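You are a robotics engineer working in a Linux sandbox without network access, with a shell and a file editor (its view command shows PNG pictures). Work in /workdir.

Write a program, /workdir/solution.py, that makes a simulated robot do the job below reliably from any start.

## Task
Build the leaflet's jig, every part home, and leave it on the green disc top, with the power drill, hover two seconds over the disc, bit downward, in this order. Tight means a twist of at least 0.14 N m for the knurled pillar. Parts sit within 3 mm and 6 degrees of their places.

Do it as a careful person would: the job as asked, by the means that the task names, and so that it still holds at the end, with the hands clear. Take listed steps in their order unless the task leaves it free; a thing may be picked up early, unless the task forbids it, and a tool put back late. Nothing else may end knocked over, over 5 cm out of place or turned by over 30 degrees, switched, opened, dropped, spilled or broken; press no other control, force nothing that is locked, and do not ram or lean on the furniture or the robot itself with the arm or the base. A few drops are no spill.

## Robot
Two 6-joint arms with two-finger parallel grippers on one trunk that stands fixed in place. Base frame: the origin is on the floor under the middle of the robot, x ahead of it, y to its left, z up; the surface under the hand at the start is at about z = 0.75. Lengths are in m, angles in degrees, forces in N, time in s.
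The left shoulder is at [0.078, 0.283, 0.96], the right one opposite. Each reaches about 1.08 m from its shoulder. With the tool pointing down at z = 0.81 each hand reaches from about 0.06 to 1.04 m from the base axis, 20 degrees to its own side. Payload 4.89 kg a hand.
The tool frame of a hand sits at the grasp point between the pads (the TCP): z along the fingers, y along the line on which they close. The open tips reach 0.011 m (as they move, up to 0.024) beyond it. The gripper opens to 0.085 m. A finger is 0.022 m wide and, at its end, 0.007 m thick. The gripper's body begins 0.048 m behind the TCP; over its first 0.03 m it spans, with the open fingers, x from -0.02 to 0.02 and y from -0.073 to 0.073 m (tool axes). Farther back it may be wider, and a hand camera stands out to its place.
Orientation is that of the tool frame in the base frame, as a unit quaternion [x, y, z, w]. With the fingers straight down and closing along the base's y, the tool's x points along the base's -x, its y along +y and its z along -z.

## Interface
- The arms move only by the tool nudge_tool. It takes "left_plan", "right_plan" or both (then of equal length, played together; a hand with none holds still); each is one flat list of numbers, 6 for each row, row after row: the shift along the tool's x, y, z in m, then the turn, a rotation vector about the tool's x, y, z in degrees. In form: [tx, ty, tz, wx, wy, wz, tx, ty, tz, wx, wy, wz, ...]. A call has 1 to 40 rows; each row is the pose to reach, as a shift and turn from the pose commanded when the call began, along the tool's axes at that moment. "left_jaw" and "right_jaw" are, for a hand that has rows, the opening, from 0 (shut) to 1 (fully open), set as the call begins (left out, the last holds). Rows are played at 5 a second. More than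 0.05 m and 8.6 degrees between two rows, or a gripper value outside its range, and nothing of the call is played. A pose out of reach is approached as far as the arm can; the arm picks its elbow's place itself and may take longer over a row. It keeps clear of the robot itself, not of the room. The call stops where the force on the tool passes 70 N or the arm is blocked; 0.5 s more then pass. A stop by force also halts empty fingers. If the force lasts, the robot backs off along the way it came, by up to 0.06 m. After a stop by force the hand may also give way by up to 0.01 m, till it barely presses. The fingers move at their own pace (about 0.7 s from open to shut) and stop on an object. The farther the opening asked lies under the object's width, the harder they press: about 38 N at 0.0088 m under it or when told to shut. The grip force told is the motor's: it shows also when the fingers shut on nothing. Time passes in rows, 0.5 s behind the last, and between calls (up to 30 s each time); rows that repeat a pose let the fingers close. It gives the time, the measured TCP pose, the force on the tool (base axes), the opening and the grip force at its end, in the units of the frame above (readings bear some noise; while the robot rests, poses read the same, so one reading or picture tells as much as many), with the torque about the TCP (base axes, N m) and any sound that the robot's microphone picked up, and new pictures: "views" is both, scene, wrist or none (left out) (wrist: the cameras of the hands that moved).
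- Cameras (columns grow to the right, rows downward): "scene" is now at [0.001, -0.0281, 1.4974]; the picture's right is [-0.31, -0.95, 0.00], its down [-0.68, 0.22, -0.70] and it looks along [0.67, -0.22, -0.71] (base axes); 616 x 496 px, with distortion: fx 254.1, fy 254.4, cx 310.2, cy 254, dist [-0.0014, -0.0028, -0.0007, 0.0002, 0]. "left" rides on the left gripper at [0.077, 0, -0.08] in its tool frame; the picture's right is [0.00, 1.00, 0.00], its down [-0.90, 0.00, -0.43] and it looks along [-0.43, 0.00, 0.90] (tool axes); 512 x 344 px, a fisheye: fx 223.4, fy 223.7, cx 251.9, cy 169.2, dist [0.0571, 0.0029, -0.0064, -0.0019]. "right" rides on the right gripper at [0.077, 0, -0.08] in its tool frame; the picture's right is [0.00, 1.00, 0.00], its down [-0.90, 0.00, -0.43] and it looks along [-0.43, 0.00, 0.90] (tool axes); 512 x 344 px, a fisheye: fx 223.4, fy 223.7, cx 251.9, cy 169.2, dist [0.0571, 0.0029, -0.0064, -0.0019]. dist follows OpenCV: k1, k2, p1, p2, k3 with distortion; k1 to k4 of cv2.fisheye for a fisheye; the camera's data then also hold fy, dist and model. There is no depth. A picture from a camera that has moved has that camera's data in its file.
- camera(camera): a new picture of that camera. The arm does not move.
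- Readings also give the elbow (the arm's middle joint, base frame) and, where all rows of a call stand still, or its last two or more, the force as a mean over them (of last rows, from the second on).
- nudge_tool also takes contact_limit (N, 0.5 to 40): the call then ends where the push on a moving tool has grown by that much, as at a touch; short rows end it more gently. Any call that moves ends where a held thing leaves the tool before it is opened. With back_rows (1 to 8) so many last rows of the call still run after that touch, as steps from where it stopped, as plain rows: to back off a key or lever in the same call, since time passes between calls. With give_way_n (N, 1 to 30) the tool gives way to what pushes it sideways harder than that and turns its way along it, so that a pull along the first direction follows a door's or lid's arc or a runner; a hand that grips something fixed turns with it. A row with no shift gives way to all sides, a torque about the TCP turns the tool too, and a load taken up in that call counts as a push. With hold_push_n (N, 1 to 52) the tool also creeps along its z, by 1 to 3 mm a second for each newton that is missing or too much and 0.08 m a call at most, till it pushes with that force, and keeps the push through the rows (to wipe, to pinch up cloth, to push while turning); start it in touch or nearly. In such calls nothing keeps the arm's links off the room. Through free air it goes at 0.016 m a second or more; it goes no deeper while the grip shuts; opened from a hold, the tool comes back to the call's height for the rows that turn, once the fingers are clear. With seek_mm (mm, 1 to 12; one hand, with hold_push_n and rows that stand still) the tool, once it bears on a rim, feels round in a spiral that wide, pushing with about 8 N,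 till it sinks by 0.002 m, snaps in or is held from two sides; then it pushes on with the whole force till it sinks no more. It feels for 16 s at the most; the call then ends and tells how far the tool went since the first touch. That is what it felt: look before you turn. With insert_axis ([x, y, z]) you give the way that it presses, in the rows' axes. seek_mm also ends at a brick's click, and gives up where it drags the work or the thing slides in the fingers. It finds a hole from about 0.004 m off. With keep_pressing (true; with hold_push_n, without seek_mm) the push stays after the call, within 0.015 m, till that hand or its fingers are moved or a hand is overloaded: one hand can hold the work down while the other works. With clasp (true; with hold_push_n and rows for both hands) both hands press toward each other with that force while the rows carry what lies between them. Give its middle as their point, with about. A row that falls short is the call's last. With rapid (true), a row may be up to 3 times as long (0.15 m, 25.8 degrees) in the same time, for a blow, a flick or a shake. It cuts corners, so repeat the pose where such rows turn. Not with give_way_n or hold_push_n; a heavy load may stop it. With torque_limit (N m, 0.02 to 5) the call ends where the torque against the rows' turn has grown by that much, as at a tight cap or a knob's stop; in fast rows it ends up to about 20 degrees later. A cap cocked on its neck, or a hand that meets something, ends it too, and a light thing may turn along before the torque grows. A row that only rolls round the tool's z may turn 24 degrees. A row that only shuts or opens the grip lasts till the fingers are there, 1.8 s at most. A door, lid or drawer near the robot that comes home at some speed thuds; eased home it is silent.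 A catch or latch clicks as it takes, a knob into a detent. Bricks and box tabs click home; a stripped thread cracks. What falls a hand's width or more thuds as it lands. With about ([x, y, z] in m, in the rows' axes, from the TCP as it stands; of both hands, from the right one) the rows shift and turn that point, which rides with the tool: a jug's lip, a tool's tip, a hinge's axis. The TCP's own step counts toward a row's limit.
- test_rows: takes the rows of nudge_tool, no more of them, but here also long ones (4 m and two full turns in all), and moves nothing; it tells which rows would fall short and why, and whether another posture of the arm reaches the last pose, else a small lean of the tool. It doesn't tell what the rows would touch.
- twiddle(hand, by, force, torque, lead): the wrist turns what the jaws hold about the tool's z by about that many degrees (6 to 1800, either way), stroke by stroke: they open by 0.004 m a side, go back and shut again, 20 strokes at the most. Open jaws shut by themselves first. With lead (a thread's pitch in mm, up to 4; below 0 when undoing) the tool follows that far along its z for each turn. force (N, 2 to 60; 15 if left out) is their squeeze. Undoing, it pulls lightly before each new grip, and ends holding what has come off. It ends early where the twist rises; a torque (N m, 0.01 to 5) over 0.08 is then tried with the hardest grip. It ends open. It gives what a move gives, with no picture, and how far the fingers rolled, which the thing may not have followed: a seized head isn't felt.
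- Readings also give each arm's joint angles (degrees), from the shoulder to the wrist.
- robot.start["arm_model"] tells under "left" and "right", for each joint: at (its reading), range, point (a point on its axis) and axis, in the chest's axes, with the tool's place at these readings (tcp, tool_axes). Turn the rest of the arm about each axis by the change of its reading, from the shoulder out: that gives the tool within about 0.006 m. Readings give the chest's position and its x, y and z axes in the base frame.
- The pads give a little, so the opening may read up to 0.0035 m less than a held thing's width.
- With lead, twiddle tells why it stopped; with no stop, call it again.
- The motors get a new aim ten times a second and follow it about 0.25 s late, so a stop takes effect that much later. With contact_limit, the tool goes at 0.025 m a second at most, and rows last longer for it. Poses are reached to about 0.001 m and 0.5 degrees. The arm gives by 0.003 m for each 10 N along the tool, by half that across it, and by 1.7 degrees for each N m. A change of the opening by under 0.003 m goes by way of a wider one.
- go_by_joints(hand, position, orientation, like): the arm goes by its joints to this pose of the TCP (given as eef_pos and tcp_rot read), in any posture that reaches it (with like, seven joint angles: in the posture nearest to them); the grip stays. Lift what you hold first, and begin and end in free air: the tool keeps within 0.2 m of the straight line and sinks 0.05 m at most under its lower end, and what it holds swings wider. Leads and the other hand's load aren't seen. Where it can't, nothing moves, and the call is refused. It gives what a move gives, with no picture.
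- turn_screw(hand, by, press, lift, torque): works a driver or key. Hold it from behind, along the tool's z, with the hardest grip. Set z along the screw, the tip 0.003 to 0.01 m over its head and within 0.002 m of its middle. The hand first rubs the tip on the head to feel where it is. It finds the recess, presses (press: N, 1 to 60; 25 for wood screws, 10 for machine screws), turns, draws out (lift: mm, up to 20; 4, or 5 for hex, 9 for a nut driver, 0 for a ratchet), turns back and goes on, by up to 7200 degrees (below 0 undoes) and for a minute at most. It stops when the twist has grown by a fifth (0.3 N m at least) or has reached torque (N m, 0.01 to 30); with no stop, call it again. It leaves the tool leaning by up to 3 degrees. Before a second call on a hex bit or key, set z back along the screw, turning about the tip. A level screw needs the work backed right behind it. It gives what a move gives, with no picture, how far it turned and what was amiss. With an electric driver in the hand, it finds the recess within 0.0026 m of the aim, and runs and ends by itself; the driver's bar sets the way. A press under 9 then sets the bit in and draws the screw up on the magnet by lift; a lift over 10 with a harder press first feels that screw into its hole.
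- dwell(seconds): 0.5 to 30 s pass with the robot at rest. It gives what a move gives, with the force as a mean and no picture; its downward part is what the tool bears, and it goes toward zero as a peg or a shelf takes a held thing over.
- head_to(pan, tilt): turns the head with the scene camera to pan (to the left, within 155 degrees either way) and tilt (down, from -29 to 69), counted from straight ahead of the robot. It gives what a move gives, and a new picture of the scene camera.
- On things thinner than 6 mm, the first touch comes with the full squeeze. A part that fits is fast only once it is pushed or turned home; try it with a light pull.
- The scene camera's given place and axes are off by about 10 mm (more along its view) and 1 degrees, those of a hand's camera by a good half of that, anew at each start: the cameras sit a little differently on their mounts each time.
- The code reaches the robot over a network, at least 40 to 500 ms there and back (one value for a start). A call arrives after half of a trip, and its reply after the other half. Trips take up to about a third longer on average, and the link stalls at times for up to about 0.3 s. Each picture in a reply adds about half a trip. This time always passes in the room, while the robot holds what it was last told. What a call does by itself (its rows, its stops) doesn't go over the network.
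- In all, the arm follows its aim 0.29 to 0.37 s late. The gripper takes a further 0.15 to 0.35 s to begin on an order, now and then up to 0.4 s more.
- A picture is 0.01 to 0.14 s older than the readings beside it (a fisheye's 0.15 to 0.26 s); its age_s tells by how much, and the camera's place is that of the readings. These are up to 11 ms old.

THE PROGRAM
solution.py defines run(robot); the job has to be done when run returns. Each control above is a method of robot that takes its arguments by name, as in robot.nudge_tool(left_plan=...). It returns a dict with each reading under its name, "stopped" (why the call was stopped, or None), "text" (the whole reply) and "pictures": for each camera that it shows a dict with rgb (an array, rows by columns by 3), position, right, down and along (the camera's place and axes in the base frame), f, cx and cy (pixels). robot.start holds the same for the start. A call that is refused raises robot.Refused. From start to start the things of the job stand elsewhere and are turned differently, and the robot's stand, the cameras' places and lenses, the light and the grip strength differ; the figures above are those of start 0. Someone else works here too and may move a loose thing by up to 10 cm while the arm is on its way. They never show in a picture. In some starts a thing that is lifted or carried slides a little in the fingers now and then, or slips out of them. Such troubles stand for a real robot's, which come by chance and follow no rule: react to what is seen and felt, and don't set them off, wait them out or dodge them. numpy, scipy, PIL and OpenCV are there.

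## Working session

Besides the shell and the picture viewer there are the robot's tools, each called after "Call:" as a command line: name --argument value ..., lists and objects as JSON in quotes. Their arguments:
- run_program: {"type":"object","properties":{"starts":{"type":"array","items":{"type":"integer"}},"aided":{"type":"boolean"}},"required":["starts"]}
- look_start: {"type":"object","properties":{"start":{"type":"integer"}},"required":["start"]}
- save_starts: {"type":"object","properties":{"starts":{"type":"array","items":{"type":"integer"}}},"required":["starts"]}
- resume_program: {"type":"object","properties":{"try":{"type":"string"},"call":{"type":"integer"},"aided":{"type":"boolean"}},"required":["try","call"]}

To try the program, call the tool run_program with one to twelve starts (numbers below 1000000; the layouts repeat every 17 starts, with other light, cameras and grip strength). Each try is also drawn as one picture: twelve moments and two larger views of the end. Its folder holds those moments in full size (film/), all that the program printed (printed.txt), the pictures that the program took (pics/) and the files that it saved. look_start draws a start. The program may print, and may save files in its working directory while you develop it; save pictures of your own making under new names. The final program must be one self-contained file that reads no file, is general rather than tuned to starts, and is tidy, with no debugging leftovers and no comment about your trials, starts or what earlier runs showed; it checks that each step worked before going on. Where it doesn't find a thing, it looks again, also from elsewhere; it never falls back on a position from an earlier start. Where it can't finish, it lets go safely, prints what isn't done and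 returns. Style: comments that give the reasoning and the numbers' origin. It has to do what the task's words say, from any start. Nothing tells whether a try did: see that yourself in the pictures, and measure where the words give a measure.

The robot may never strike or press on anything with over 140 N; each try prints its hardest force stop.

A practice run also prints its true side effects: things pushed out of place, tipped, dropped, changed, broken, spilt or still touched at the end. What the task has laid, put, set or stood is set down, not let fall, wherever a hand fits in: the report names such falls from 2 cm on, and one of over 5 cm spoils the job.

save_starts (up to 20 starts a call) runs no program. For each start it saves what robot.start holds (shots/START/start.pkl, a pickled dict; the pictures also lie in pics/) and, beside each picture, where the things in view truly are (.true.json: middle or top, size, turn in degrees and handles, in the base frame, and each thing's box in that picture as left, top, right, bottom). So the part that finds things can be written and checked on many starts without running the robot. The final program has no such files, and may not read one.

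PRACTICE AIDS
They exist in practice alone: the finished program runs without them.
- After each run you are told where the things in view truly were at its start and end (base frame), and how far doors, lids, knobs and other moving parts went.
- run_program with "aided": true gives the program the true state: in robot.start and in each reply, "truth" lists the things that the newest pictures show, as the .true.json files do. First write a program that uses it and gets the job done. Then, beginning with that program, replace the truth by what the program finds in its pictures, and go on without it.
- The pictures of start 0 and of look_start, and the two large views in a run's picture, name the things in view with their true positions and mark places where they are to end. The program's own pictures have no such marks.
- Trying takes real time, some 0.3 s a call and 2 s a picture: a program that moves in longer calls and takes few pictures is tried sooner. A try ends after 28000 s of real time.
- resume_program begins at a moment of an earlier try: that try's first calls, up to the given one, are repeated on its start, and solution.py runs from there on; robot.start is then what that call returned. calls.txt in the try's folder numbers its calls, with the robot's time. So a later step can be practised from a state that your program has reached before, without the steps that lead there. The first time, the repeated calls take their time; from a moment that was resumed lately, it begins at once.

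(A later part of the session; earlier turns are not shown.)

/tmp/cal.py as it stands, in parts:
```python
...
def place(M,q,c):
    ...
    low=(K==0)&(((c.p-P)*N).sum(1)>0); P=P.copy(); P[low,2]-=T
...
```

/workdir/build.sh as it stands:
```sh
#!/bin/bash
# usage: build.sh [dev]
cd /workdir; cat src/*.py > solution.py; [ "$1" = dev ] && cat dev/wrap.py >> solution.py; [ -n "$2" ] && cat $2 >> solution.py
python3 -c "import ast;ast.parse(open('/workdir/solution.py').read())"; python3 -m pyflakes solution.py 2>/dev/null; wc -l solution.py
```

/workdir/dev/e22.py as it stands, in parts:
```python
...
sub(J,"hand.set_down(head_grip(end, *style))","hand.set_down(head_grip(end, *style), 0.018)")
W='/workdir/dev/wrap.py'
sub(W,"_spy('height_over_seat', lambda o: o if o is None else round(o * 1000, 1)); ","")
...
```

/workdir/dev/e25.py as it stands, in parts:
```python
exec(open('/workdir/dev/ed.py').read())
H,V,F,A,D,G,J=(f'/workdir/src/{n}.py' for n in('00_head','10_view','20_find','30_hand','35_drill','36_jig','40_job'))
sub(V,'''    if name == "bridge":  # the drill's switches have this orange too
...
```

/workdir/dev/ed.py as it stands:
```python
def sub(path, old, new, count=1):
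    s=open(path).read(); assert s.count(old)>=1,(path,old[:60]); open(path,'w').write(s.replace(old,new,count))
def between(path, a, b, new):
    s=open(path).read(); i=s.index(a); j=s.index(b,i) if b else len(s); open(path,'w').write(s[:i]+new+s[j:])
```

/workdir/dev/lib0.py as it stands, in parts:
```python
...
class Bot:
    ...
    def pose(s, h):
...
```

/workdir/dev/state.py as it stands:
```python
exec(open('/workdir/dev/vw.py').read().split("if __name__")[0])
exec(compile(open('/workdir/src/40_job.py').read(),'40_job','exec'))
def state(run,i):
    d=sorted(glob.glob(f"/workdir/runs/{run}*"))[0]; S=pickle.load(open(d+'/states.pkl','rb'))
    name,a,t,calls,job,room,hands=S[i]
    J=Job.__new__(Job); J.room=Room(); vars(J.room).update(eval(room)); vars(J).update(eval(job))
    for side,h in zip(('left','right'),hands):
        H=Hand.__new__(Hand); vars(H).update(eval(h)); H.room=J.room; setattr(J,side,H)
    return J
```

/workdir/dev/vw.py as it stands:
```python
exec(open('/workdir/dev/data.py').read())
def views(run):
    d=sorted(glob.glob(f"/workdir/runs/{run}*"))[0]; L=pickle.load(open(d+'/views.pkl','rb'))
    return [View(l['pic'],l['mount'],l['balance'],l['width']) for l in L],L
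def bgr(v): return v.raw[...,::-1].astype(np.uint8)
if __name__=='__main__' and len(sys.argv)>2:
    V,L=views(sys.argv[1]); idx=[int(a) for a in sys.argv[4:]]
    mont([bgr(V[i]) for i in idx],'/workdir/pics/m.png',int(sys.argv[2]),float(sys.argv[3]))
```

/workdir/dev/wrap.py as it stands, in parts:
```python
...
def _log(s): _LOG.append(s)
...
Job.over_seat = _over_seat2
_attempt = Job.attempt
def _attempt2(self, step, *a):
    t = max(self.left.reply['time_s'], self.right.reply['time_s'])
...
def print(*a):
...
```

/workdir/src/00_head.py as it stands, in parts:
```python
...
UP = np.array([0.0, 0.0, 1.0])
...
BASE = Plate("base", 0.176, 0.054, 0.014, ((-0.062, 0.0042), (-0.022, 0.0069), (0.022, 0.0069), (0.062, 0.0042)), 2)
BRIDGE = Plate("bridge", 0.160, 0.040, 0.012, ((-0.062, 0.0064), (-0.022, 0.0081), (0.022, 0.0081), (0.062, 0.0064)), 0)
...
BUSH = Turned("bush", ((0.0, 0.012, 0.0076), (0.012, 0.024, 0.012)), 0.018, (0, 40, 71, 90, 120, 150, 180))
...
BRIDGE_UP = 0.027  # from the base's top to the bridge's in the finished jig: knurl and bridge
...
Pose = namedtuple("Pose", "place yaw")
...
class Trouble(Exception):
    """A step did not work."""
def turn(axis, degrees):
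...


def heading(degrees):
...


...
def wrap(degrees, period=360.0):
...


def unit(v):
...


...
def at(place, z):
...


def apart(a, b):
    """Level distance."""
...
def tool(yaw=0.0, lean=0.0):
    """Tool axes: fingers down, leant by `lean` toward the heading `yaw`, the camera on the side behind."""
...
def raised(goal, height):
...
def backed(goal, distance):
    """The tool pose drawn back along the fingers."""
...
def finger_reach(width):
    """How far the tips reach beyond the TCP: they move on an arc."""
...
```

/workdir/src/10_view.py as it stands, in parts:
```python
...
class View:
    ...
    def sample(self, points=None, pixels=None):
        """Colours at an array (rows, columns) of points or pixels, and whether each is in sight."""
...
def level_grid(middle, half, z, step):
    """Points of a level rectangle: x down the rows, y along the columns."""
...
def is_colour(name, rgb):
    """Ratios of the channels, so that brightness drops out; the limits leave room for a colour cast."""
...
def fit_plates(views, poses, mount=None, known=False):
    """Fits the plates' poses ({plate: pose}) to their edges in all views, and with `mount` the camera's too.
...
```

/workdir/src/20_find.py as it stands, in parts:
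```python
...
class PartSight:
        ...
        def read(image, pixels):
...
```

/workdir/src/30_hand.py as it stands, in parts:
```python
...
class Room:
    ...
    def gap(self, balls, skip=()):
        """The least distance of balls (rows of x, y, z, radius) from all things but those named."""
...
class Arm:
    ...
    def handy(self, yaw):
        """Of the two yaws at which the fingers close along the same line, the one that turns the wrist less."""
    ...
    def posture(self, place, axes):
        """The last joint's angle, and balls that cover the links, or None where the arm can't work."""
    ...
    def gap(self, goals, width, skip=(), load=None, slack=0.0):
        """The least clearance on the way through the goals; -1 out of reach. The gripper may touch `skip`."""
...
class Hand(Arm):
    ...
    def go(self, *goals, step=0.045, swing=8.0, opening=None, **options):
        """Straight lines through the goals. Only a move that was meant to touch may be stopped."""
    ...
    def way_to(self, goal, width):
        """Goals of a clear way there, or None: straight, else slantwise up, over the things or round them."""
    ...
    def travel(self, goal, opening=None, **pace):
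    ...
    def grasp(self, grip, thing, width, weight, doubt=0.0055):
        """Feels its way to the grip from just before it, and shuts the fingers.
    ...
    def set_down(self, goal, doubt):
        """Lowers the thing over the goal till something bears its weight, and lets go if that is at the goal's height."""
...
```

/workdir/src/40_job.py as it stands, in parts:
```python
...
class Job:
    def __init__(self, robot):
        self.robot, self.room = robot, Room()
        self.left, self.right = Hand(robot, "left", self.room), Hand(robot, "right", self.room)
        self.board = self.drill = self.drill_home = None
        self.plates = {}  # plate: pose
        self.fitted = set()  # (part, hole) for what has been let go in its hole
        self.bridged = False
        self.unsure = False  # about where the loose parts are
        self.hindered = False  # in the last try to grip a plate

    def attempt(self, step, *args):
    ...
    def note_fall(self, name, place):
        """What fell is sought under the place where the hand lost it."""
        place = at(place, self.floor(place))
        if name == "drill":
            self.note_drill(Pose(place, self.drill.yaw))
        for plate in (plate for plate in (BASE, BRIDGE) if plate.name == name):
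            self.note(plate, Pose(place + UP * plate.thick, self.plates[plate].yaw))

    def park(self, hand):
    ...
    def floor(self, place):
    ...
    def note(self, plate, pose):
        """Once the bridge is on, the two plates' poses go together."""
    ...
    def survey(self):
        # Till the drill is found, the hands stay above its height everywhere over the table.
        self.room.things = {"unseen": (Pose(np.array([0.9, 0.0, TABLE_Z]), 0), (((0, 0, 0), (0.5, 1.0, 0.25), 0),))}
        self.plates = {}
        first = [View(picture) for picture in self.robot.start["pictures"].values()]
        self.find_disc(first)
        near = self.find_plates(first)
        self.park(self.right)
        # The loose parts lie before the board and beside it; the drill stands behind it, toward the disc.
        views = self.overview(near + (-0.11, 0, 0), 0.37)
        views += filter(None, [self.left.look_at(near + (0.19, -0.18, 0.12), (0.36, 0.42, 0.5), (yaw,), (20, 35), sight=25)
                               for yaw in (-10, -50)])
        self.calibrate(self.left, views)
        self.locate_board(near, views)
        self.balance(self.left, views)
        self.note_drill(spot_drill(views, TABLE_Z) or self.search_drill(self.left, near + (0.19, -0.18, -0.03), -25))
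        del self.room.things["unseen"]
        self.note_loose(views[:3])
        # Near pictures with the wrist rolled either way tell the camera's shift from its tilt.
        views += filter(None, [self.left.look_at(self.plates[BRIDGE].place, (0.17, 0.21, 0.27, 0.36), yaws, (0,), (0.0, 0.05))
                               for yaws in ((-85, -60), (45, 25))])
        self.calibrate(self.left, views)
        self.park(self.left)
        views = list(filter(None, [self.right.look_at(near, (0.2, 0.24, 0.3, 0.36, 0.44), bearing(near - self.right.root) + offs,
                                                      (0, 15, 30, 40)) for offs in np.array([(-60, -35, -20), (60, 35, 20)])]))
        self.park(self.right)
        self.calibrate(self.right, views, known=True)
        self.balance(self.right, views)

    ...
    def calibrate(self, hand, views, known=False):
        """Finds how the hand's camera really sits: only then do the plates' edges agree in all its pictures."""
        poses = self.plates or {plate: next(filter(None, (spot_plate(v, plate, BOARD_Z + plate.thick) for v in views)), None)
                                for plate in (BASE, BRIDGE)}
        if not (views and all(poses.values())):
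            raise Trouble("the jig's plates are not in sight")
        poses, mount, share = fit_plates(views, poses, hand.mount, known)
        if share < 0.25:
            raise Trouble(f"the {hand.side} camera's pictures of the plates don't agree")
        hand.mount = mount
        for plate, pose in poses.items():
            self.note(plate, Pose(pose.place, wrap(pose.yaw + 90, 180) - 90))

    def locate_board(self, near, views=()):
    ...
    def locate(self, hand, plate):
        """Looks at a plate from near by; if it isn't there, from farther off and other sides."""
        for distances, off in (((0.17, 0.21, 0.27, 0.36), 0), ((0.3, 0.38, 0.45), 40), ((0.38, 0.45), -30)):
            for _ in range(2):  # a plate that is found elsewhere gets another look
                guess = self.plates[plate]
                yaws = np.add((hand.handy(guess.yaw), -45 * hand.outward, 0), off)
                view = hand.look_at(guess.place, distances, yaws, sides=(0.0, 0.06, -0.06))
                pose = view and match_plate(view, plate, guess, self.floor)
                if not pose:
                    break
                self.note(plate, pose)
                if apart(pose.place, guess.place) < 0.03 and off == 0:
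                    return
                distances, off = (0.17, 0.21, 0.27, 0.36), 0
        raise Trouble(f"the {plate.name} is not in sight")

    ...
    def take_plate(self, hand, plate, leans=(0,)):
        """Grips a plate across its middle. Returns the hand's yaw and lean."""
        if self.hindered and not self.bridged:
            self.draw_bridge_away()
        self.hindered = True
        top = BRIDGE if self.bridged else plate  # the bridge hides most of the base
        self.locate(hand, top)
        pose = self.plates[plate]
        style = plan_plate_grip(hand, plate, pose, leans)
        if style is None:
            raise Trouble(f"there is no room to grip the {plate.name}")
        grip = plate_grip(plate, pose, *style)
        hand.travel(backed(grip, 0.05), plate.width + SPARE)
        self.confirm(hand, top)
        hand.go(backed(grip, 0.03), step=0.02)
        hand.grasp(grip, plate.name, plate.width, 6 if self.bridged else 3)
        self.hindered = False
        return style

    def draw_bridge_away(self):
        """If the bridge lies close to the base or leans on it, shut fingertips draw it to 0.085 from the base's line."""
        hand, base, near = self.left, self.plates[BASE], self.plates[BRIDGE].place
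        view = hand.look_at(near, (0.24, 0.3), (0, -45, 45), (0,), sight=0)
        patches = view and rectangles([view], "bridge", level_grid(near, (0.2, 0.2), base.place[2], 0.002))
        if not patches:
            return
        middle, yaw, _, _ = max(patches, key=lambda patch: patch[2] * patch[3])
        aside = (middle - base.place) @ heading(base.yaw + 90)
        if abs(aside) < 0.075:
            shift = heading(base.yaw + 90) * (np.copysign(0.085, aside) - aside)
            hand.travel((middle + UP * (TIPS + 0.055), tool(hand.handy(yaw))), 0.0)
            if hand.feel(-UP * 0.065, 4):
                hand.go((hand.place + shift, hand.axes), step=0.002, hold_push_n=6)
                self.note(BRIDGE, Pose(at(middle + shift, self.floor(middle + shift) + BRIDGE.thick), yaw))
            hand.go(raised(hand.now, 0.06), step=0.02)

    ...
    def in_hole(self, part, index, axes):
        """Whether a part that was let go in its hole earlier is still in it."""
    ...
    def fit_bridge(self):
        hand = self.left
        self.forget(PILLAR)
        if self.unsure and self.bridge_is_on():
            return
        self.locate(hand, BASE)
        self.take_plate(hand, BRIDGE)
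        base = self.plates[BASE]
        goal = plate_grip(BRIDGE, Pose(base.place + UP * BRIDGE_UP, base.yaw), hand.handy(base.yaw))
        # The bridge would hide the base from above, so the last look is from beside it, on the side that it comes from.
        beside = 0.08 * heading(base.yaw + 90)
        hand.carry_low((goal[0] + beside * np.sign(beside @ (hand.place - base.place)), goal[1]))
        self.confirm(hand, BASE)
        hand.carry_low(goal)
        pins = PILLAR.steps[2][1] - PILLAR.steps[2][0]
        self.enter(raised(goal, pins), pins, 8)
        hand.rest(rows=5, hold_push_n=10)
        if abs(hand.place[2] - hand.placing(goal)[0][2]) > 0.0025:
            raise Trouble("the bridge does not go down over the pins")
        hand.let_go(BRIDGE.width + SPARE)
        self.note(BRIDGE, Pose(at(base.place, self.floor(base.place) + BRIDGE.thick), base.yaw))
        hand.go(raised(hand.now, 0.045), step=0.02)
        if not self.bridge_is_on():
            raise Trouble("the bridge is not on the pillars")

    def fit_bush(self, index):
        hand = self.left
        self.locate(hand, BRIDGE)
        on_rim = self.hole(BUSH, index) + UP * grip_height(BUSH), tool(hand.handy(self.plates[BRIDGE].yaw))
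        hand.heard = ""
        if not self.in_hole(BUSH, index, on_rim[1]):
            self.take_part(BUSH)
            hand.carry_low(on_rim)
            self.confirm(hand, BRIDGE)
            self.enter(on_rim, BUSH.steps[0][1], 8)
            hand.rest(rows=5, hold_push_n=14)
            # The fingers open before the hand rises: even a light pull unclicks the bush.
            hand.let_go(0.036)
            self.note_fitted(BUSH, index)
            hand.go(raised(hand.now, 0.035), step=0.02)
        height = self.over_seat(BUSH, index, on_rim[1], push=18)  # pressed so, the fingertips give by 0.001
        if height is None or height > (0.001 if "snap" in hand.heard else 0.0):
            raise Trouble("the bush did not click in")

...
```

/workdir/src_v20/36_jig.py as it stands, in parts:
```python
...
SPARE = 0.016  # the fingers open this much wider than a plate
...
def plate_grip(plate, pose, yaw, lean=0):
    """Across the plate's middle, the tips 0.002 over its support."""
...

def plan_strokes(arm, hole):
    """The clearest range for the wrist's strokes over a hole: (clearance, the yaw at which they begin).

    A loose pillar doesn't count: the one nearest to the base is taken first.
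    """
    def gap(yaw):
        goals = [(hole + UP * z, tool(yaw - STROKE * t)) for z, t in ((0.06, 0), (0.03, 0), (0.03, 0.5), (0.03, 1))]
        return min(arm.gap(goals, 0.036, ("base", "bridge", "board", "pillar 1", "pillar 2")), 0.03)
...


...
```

View /workdir/pics/m.png

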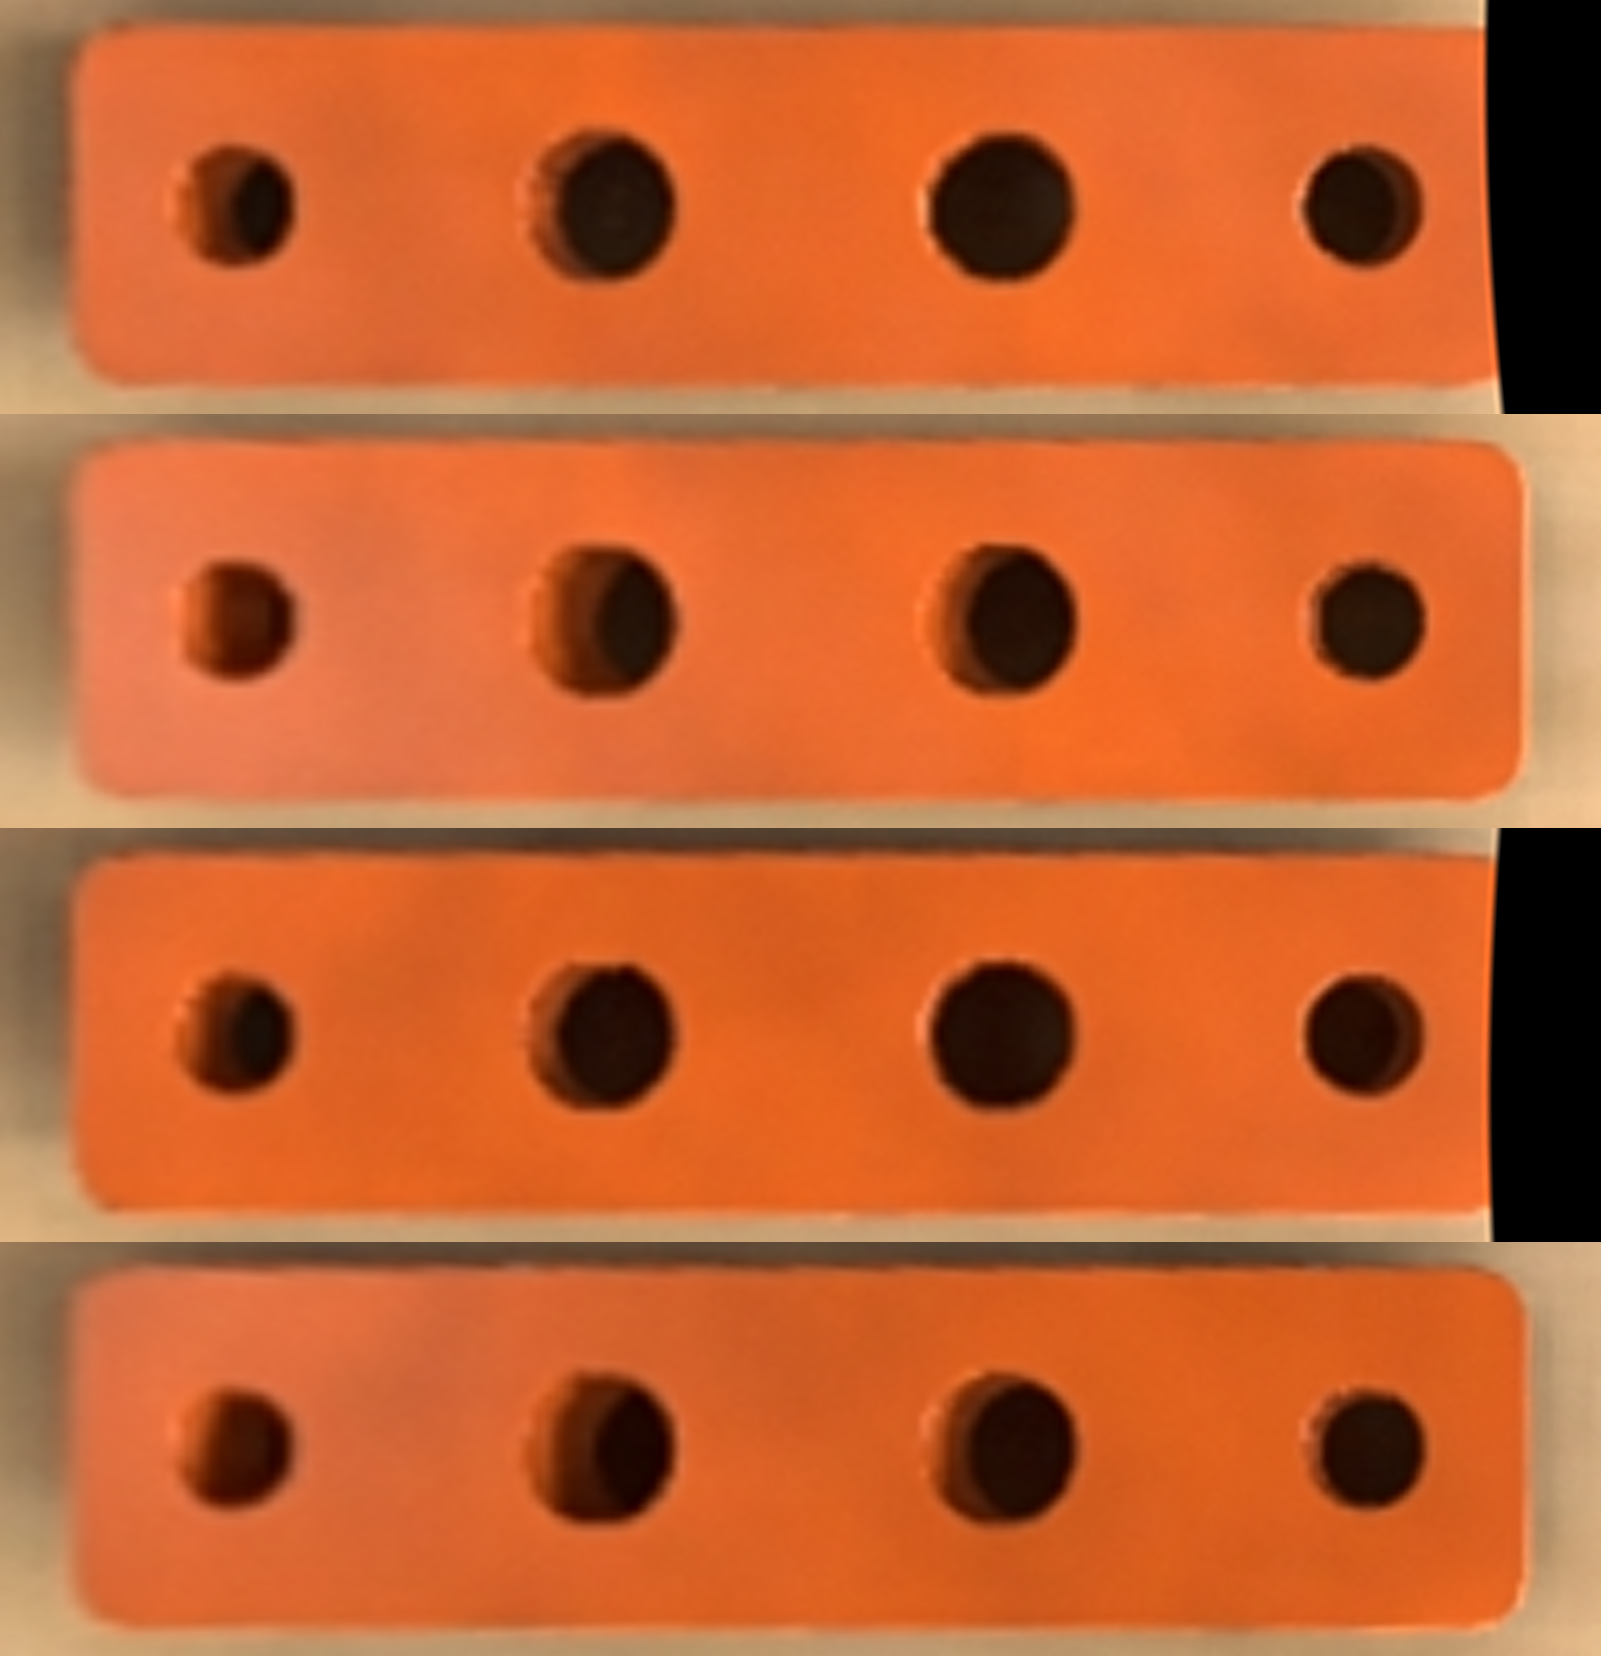

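```bash
cd /workdir && cat > dev/q9.py <<'E'
exec(open('/workdir/dev/vw.py').read().split("if __name__")[0])
def mottle(view,pose,chan,fine,coarse):
    local=level_grid((0,0),(0.074,0.016),0,0.001)
    rgb,seen=view.sample(local@turn('z',pose.yaw).T+pose.place)
    seen&=is_colour('bridge',rgb)
    for u,r in BRIDGE.holes: seen&=np.hypot(local[...,0]-u,local[...,1])>r+0.003
    l=np.log(rgb@np.array(chan,np.float32)+4)
    s=lambda k: ndimage.gaussian_filter(l*seen,k)/(ndimage.gaussian_filter(seen*1.0,k)+1e-6)
    if coarse>0: d=(s(fine)-s(coarse))*seen
    else:
        x,y=local[...,0]/0.074,local[...,1]/0.016; A=np.stack([x**i*y**j for i in range(-coarse+1) for j in range(2) if i+j*2<=-coarse],-1)
        f=s(fine); d=(f-A@np.linalg.lstsq(A[seen],f[seen],rcond=None)[0])*seen
    d=np.clip(d,-2*d[seen].std(),2*d[seen].std())
    return d/np.linalg.norm(d)
D={}
for d in sorted(glob.glob('/workdir/runs/0[12]*/views.pkl'))[-26:]:
    run=d.split('/')[-2]; V,L=views(run); D[run]=[]
    for i,l in enumerate(L):
        t=[t for t in l['truth'] or [] if t['name']=='jig bridge']
        if t and t[0]['centre'][2]<0.778 and l['side']=='left' and 'locate/look_at' in l['who'] and apart(V[i].place,t[0]['centre'])<0.045 and V[i].place[2]<0.97:
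            f=fit_plates([V[i]],{BRIDGE:Pose(at(t[0]['centre'],0.782),t[0]['yaw'])})
            if f[2]>0.5: D[run].append((V[i],f[0][BRIDGE],t[0]['tilt']))
for cfg in (((1,0,0),1.5,8),((1,1,1),1.5,8),((1,1,0),1.5,5),((1,0,0),2,12),((1,0,0),1.5,-3),((1,1,1),1.5,-4),((1,0,0),1,4)):
    same,flip=[],[]
    for run,I in D.items():
        M=[(mottle(v,p,*cfg),t) for v,p,t in I]
        for (a,s),(b,t) in itertools.combinations(M,2):
            c=max((a*b).sum(),(a*b[::-1,::-1]).sum()),max((a*b[::-1]).sum(),(a*b[:,::-1]).sum())
            (same if s==t else flip).append(c)
    same=np.array(same); print(cfg,len(same),'same',np.percentile(same[:,0],[0,5,50]).round(2),'margin',np.percentile(same[:,0]-same[:,1],[0,5,50]).round(2),'flipped',np.round(flip,2).tolist()[:4])
E
OMP_NUM_THREADS=1 python3 dev/q9.py
```

```text
((1, 0, 0), 1.5, 8) 127 same [0.16 0.66 0.97] margin [0.02 0.46 0.7 ] flipped [[0.25, 0.29], [0.2, 0.27], [0.24, 0.28], [0.27, 0.27]]
((1, 1, 1), 1.5, 8) 127 same [0.61 0.72 0.96] margin [0.38 0.49 0.66] flipped [[0.29, 0.27], [0.21, 0.24], [0.26, 0.27], [0.31, 0.26]]
((1, 1, 0), 1.5, 5) 127 same [0.63 0.64 0.96] margin [0.41 0.49 0.72] flipped [[0.21, 0.22], [0.12, 0.18], [0.19, 0.21], [0.22, 0.2]]
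((1, 0, 0), 2, 12) 127 same [0.17 0.63 0.98] margin [0.   0.37 0.69] flipped [[0.2, 0.38], [0.18, 0.37], [0.18, 0.36], [0.22, 0.35]]
((1, 0, 0), 1.5, -3) 127 same [0.06 0.65 0.98] margin [-0.01  0.48  0.82] flipped [[0.04, 0.41], [0.01, 0.41], [0.0, 0.41], [0.04, 0.38]]
((1, 1, 1), 1.5, -4) 127 same [0.65 0.73 0.97] margin [0.41 0.5  0.69] flipped [[0.26, 0.28], [0.21, 0.26], [0.21, 0.28], [0.22, 0.27]]
((1, 0, 0), 1, 4) 127 same [0.07 0.57 0.94] margin [-0.02  0.46  0.71] flipped [[0.15, 0.17], [0.07, 0.14], [0.14, 0.17], [0.17, 0.15]]
```

```bash
cd /workdir && cat > dev/e26.py <<'E'
exec(open('/workdir/dev/ed.py').read())
H,V,F,A,D,G,J=(f'/workdir/src/{n}.py' for n in('00_head','10_view','20_find','30_hand','35_drill','36_jig','40_job'))
open(V,'a').write('''

def mottling(view, pose):
    """The faint pattern of the bridge's paint, as a unit vector: all that tells its faces and its ends apart."""
    local = level_grid((0, 0), (BRIDGE.length / 2 - 0.006, BRIDGE.width / 2 - 0.004), 0, 0.001)
    rgb, seen = view.sample(local @ turn("z", pose.yaw).T + pose.place)
    seen &= is_colour("bridge", rgb)
    for u, radius in BRIDGE.holes:
        seen &= np.hypot(local[..., 0] - u, local[..., 1]) > radius + 0.003
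    # Its spots are 0.01 to 0.02 wide: what is finer is grain, what is coarser is shading.
    fine, coarse = (ndimage.gaussian_filter(np.log(rgb.sum(-1) + 4) * seen, steps) / (ndimage.gaussian_filter(seen * 1.0, steps) + 1e-6)
                    for steps in (1.5, 8))
    pattern = ((fine - coarse) * seen).ravel()
    return unit(np.clip(pattern, -2 * pattern.std(), 2 * pattern.std()) + 1e-9)
''')
sub(G,'''def plan_strokes(''','''def turning_over(pose, yaw):
    """Goals that turn the bridge end over end where it lies, from the grip to the last.

    Held 0.014 from one end, it is swung 20 degrees past upright. Then the other end bears on the board, and it
    pivots between the pads as the hand comes down on an arc round that end.
    """
    def goal(along, height, lean):
        axes = tool(yaw, lean)
        point = pose.place + heading(yaw) * along + UP * (height - BRIDGE.thick)
        return point - axes[:, 2] * (finger_reach(BRIDGE.width) - 0.004), axes

    half, lever = BRIDGE.length / 2, BRIDGE.length - 0.014
    swing = [goal(np.interp(a, (0, 110), (half - lever, lever * heading(70)[0] - half)), 0.013 + lever * heading(a)[1], 50 - a)
             for a in range(0, 111, 10)]
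    return swing + [goal(lever * heading(a)[0] - half, 0.005 + lever * heading(a)[1], min(10 - a, 0)) for a in range(70, -1, -7)]


def plan_strokes(''')
sub(J,'''        self.bridged = False
        self.unsure''','''        self.bridged = False
        self.top_face = None  # the bridge's mottling as it lay at first, its yaw counted like the base's
        self.fallen = set()  # the names of the things that have slipped
        self.unsure''')
sub(J,'''        place = at(place, self.floor(place))
        if name == "drill":''','''        self.fallen.add(name)
        place = at(place, self.floor(place))
        if name == "drill":''')
sub(J,'''        self.calibrate(self.left, views)
        self.park(self.left)
''','''        self.calibrate(self.left, views)
        self.top_face = mottling(self.locate(self.left, BRIDGE), self.plates[BRIDGE])
        self.park(self.left)
''')
sub(J,'''        for plate, pose in poses.items():
            self.note(plate, Pose(pose.place, wrap(pose.yaw + 90, 180) - 90))
''','''        yaw = -90
        for plate, pose in poses.items():
            yaw += wrap(pose.yaw - yaw, 180)
            self.note(plate, Pose(pose.place, yaw))
''')
sub(J,"if it isn't there, from farther off and other sides.","if it isn't there, from farther off and other sides. Returns the near view.")
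sub(J,'''                if apart(pose.place, guess.place) < 0.03 and off == 0:
                    return
''','''                if apart(pose.place, guess.place) < 0.03 and off == 0:
                    return view
''')
sub(J,'''        self.locate(hand, top)
        pose = self.plates[plate]
''','''        view = self.locate(hand, top)
        if plate is BRIDGE and not self.right_way_up(view):
            self.turn_bridge_over()
            if not self.right_way_up(self.locate(hand, BRIDGE)):
                raise Trouble("the bridge lies upside down")
        pose = self.plates[plate]
''')
sub(J,'''    def draw_bridge_away(self):''','''    def right_way_up(self, view):
        """Bushes don't click into the bridge's underside, and a fall may have turned it over, or end for end.

        Two pictures of one face agree by 0.6 and more, of different faces by 0.3 at most.
        """
        place, yaw = self.plates[BRIDGE]
        pattern = mottling(view, self.plates[BRIDGE])
        same, ends_changed = pattern @ self.top_face, pattern[::-1] @ self.top_face
        if ends_changed > max(same, 0.45):
            self.note(BRIDGE, Pose(place, yaw + 180))
        return max(same, ends_changed) > 0.45 or "bridge" not in self.fallen

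    def turn_bridge_over(self):
        hand, pose = self.left, self.plates[BRIDGE]
        ways = (turning_over(pose, hand.handy(pose.yaw) + flip) for flip in (0, 180))
        way = next((way for way in ways if hand.gap([backed(way[0], 0.05)] + way, BRIDGE.width + SPARE,
                                                    ("bridge", "board", "table"), slack=0.008) > 0.008), None)
        if way is None:
            raise Trouble("there is no room to turn the bridge over")
        hand.travel(backed(way[0], 0.05), BRIDGE.width + SPARE)
        hand.grasp(way[0], "bridge", BRIDGE.width, 4)
        if hand.go(*way[1:-1], step=0.01, swing=4.0, contact_limit=15):
            raise Trouble("the bridge does not pivot")
        hand.set_down(way[-1], 0.012)
        self.note(BRIDGE, pose)
        hand.go(raised(hand.now, 0.05), step=0.02)

    def draw_bridge_away(self):''')
sub(J,'''        self.take_plate(hand, BRIDGE)
        base = self.plates[BASE]
        goal = plate_grip(BRIDGE, Pose(base.place + UP * BRIDGE_UP, base.yaw), hand.handy(base.yaw))
''','''        yaw, _ = self.take_plate(hand, BRIDGE)
        base = self.plates[BASE]
        goal = plate_grip(BRIDGE, Pose(base.place + UP * BRIDGE_UP, base.yaw), yaw + base.yaw - self.plates[BRIDGE].yaw)
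''')
sub(J,'''        hand.heard = ""
        if not self.in_hole(BUSH, index, on_rim[1]):
''','''        if not self.in_hole(BUSH, index, on_rim[1]):
            hand.heard = ""
''')
sub(J,'''push=18)  # pressed so, the fingertips give by 0.001
        if height is None or height > (0.001 if "snap" in hand.heard else 0.0):''','''push=18)
        if height is None or height > 0.001 or "snap" not in hand.heard:''')
E
python3 dev/e26.py && cat > dev/x_flip.py <<'E'

# test: turn the bridge over after the survey, so that fit_bridge has to notice and turn it back
_survey = Job.survey
def survey(self):
    _survey(self); self.locate(self.left, BRIDGE); self.turn_bridge_over(); self.fallen.add('bridge')
    self.right_way_up(self.locate(self.left, BRIDGE))
Job.survey = survey
def jig_to_disc(self): raise SystemExit
Job.jig_to_disc = jig_to_disc
Job.fit_bush = (lambda f: lambda self, i: f(self, i) if i == 1 else None)(Job.fit_bush)
E
python3 - <<'E'
exec(open('/workdir/dev/ed.py').read())
sub('/workdir/dev/wrap.py',"_attempt = Job.attempt\n","""_rwu = Job.right_way_up
def _rwu2(self, view):
    p = mottling(view, self.plates[BRIDGE]); _log(f"      face {p @ self.top_face:.2f} {p[::-1] @ self.top_face:.2f}"); return _rwu(self, view)
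Job.right_way_up = _rwu2
_attempt = Job.attempt
""")
sub('/workdir/dev/x_flip.py',"def jig_to_disc(self): raise SystemExit\nJob.jig_to_disc = jig_to_disc\n","Job.jig_to_disc = Job.hover_drill = lambda self: None\n")
E
./build.sh dev dev/x_flip.py; cat > dev/q10.py <<'E'
exec(open('/workdir/dev/state.py').read())
for run in ('022_start14','022_start13','022_start16','021_start5','021_start38'):
    J=state(run,3); h=J.left; p=J.plates[BRIDGE]
    for flip in (0,180):
        way=turning_over(p,h.handy(p.yaw)+flip)
        print(run,flip,round(h.gap([backed(way[0],0.05)]+way,0.056,('bridge','board','table'),slack=0.008),4),round(h.gap([backed(way[0],0.05)]+way[:-1],0.056,('bridge',),slack=0.008),4),[round(h.posture(*g)[0]) for g in way[::4]], h.way_to(backed(way[0],0.05),0.056) is not None)
E
python3 dev/q10.py
```

```text
1933 solution.py
022_start14 0 -0.0094 0.0027 [123, 99, 82, 62, 75, 84] True
022_start14 180 -0.0462 -0.0462 [-120, -98, -80, -58, -73, -83] True
022_start13 0 0.0082 0.0082 [128, 102, 84, 63, 76, 85] True
022_start13 180 -0.0074 -0.0074 [-119, -96, -77, -53, -69, -80] True
022_start16 0 0.0114 0.0136 [124, 97, 77, 54, 69, 80] True
022_start16 180 0.0052 0.0052 [-127, -102, -82, -58, -73, -84] True
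021_start5 0 -0.0014 -0.0014 [113, 92, 76, 54, 69, 78] True
021_start5 180 -0.0075 -0.0075 [-125, -103, -89, -71, -81, -90] True
021_start38 0 -0.0128 -0.0128 [102, 83, 66, 44, 60, 70] True
021_start38 180 -1.0 -1.0 [-134, -112, -98, -87, -91, -98] False
```

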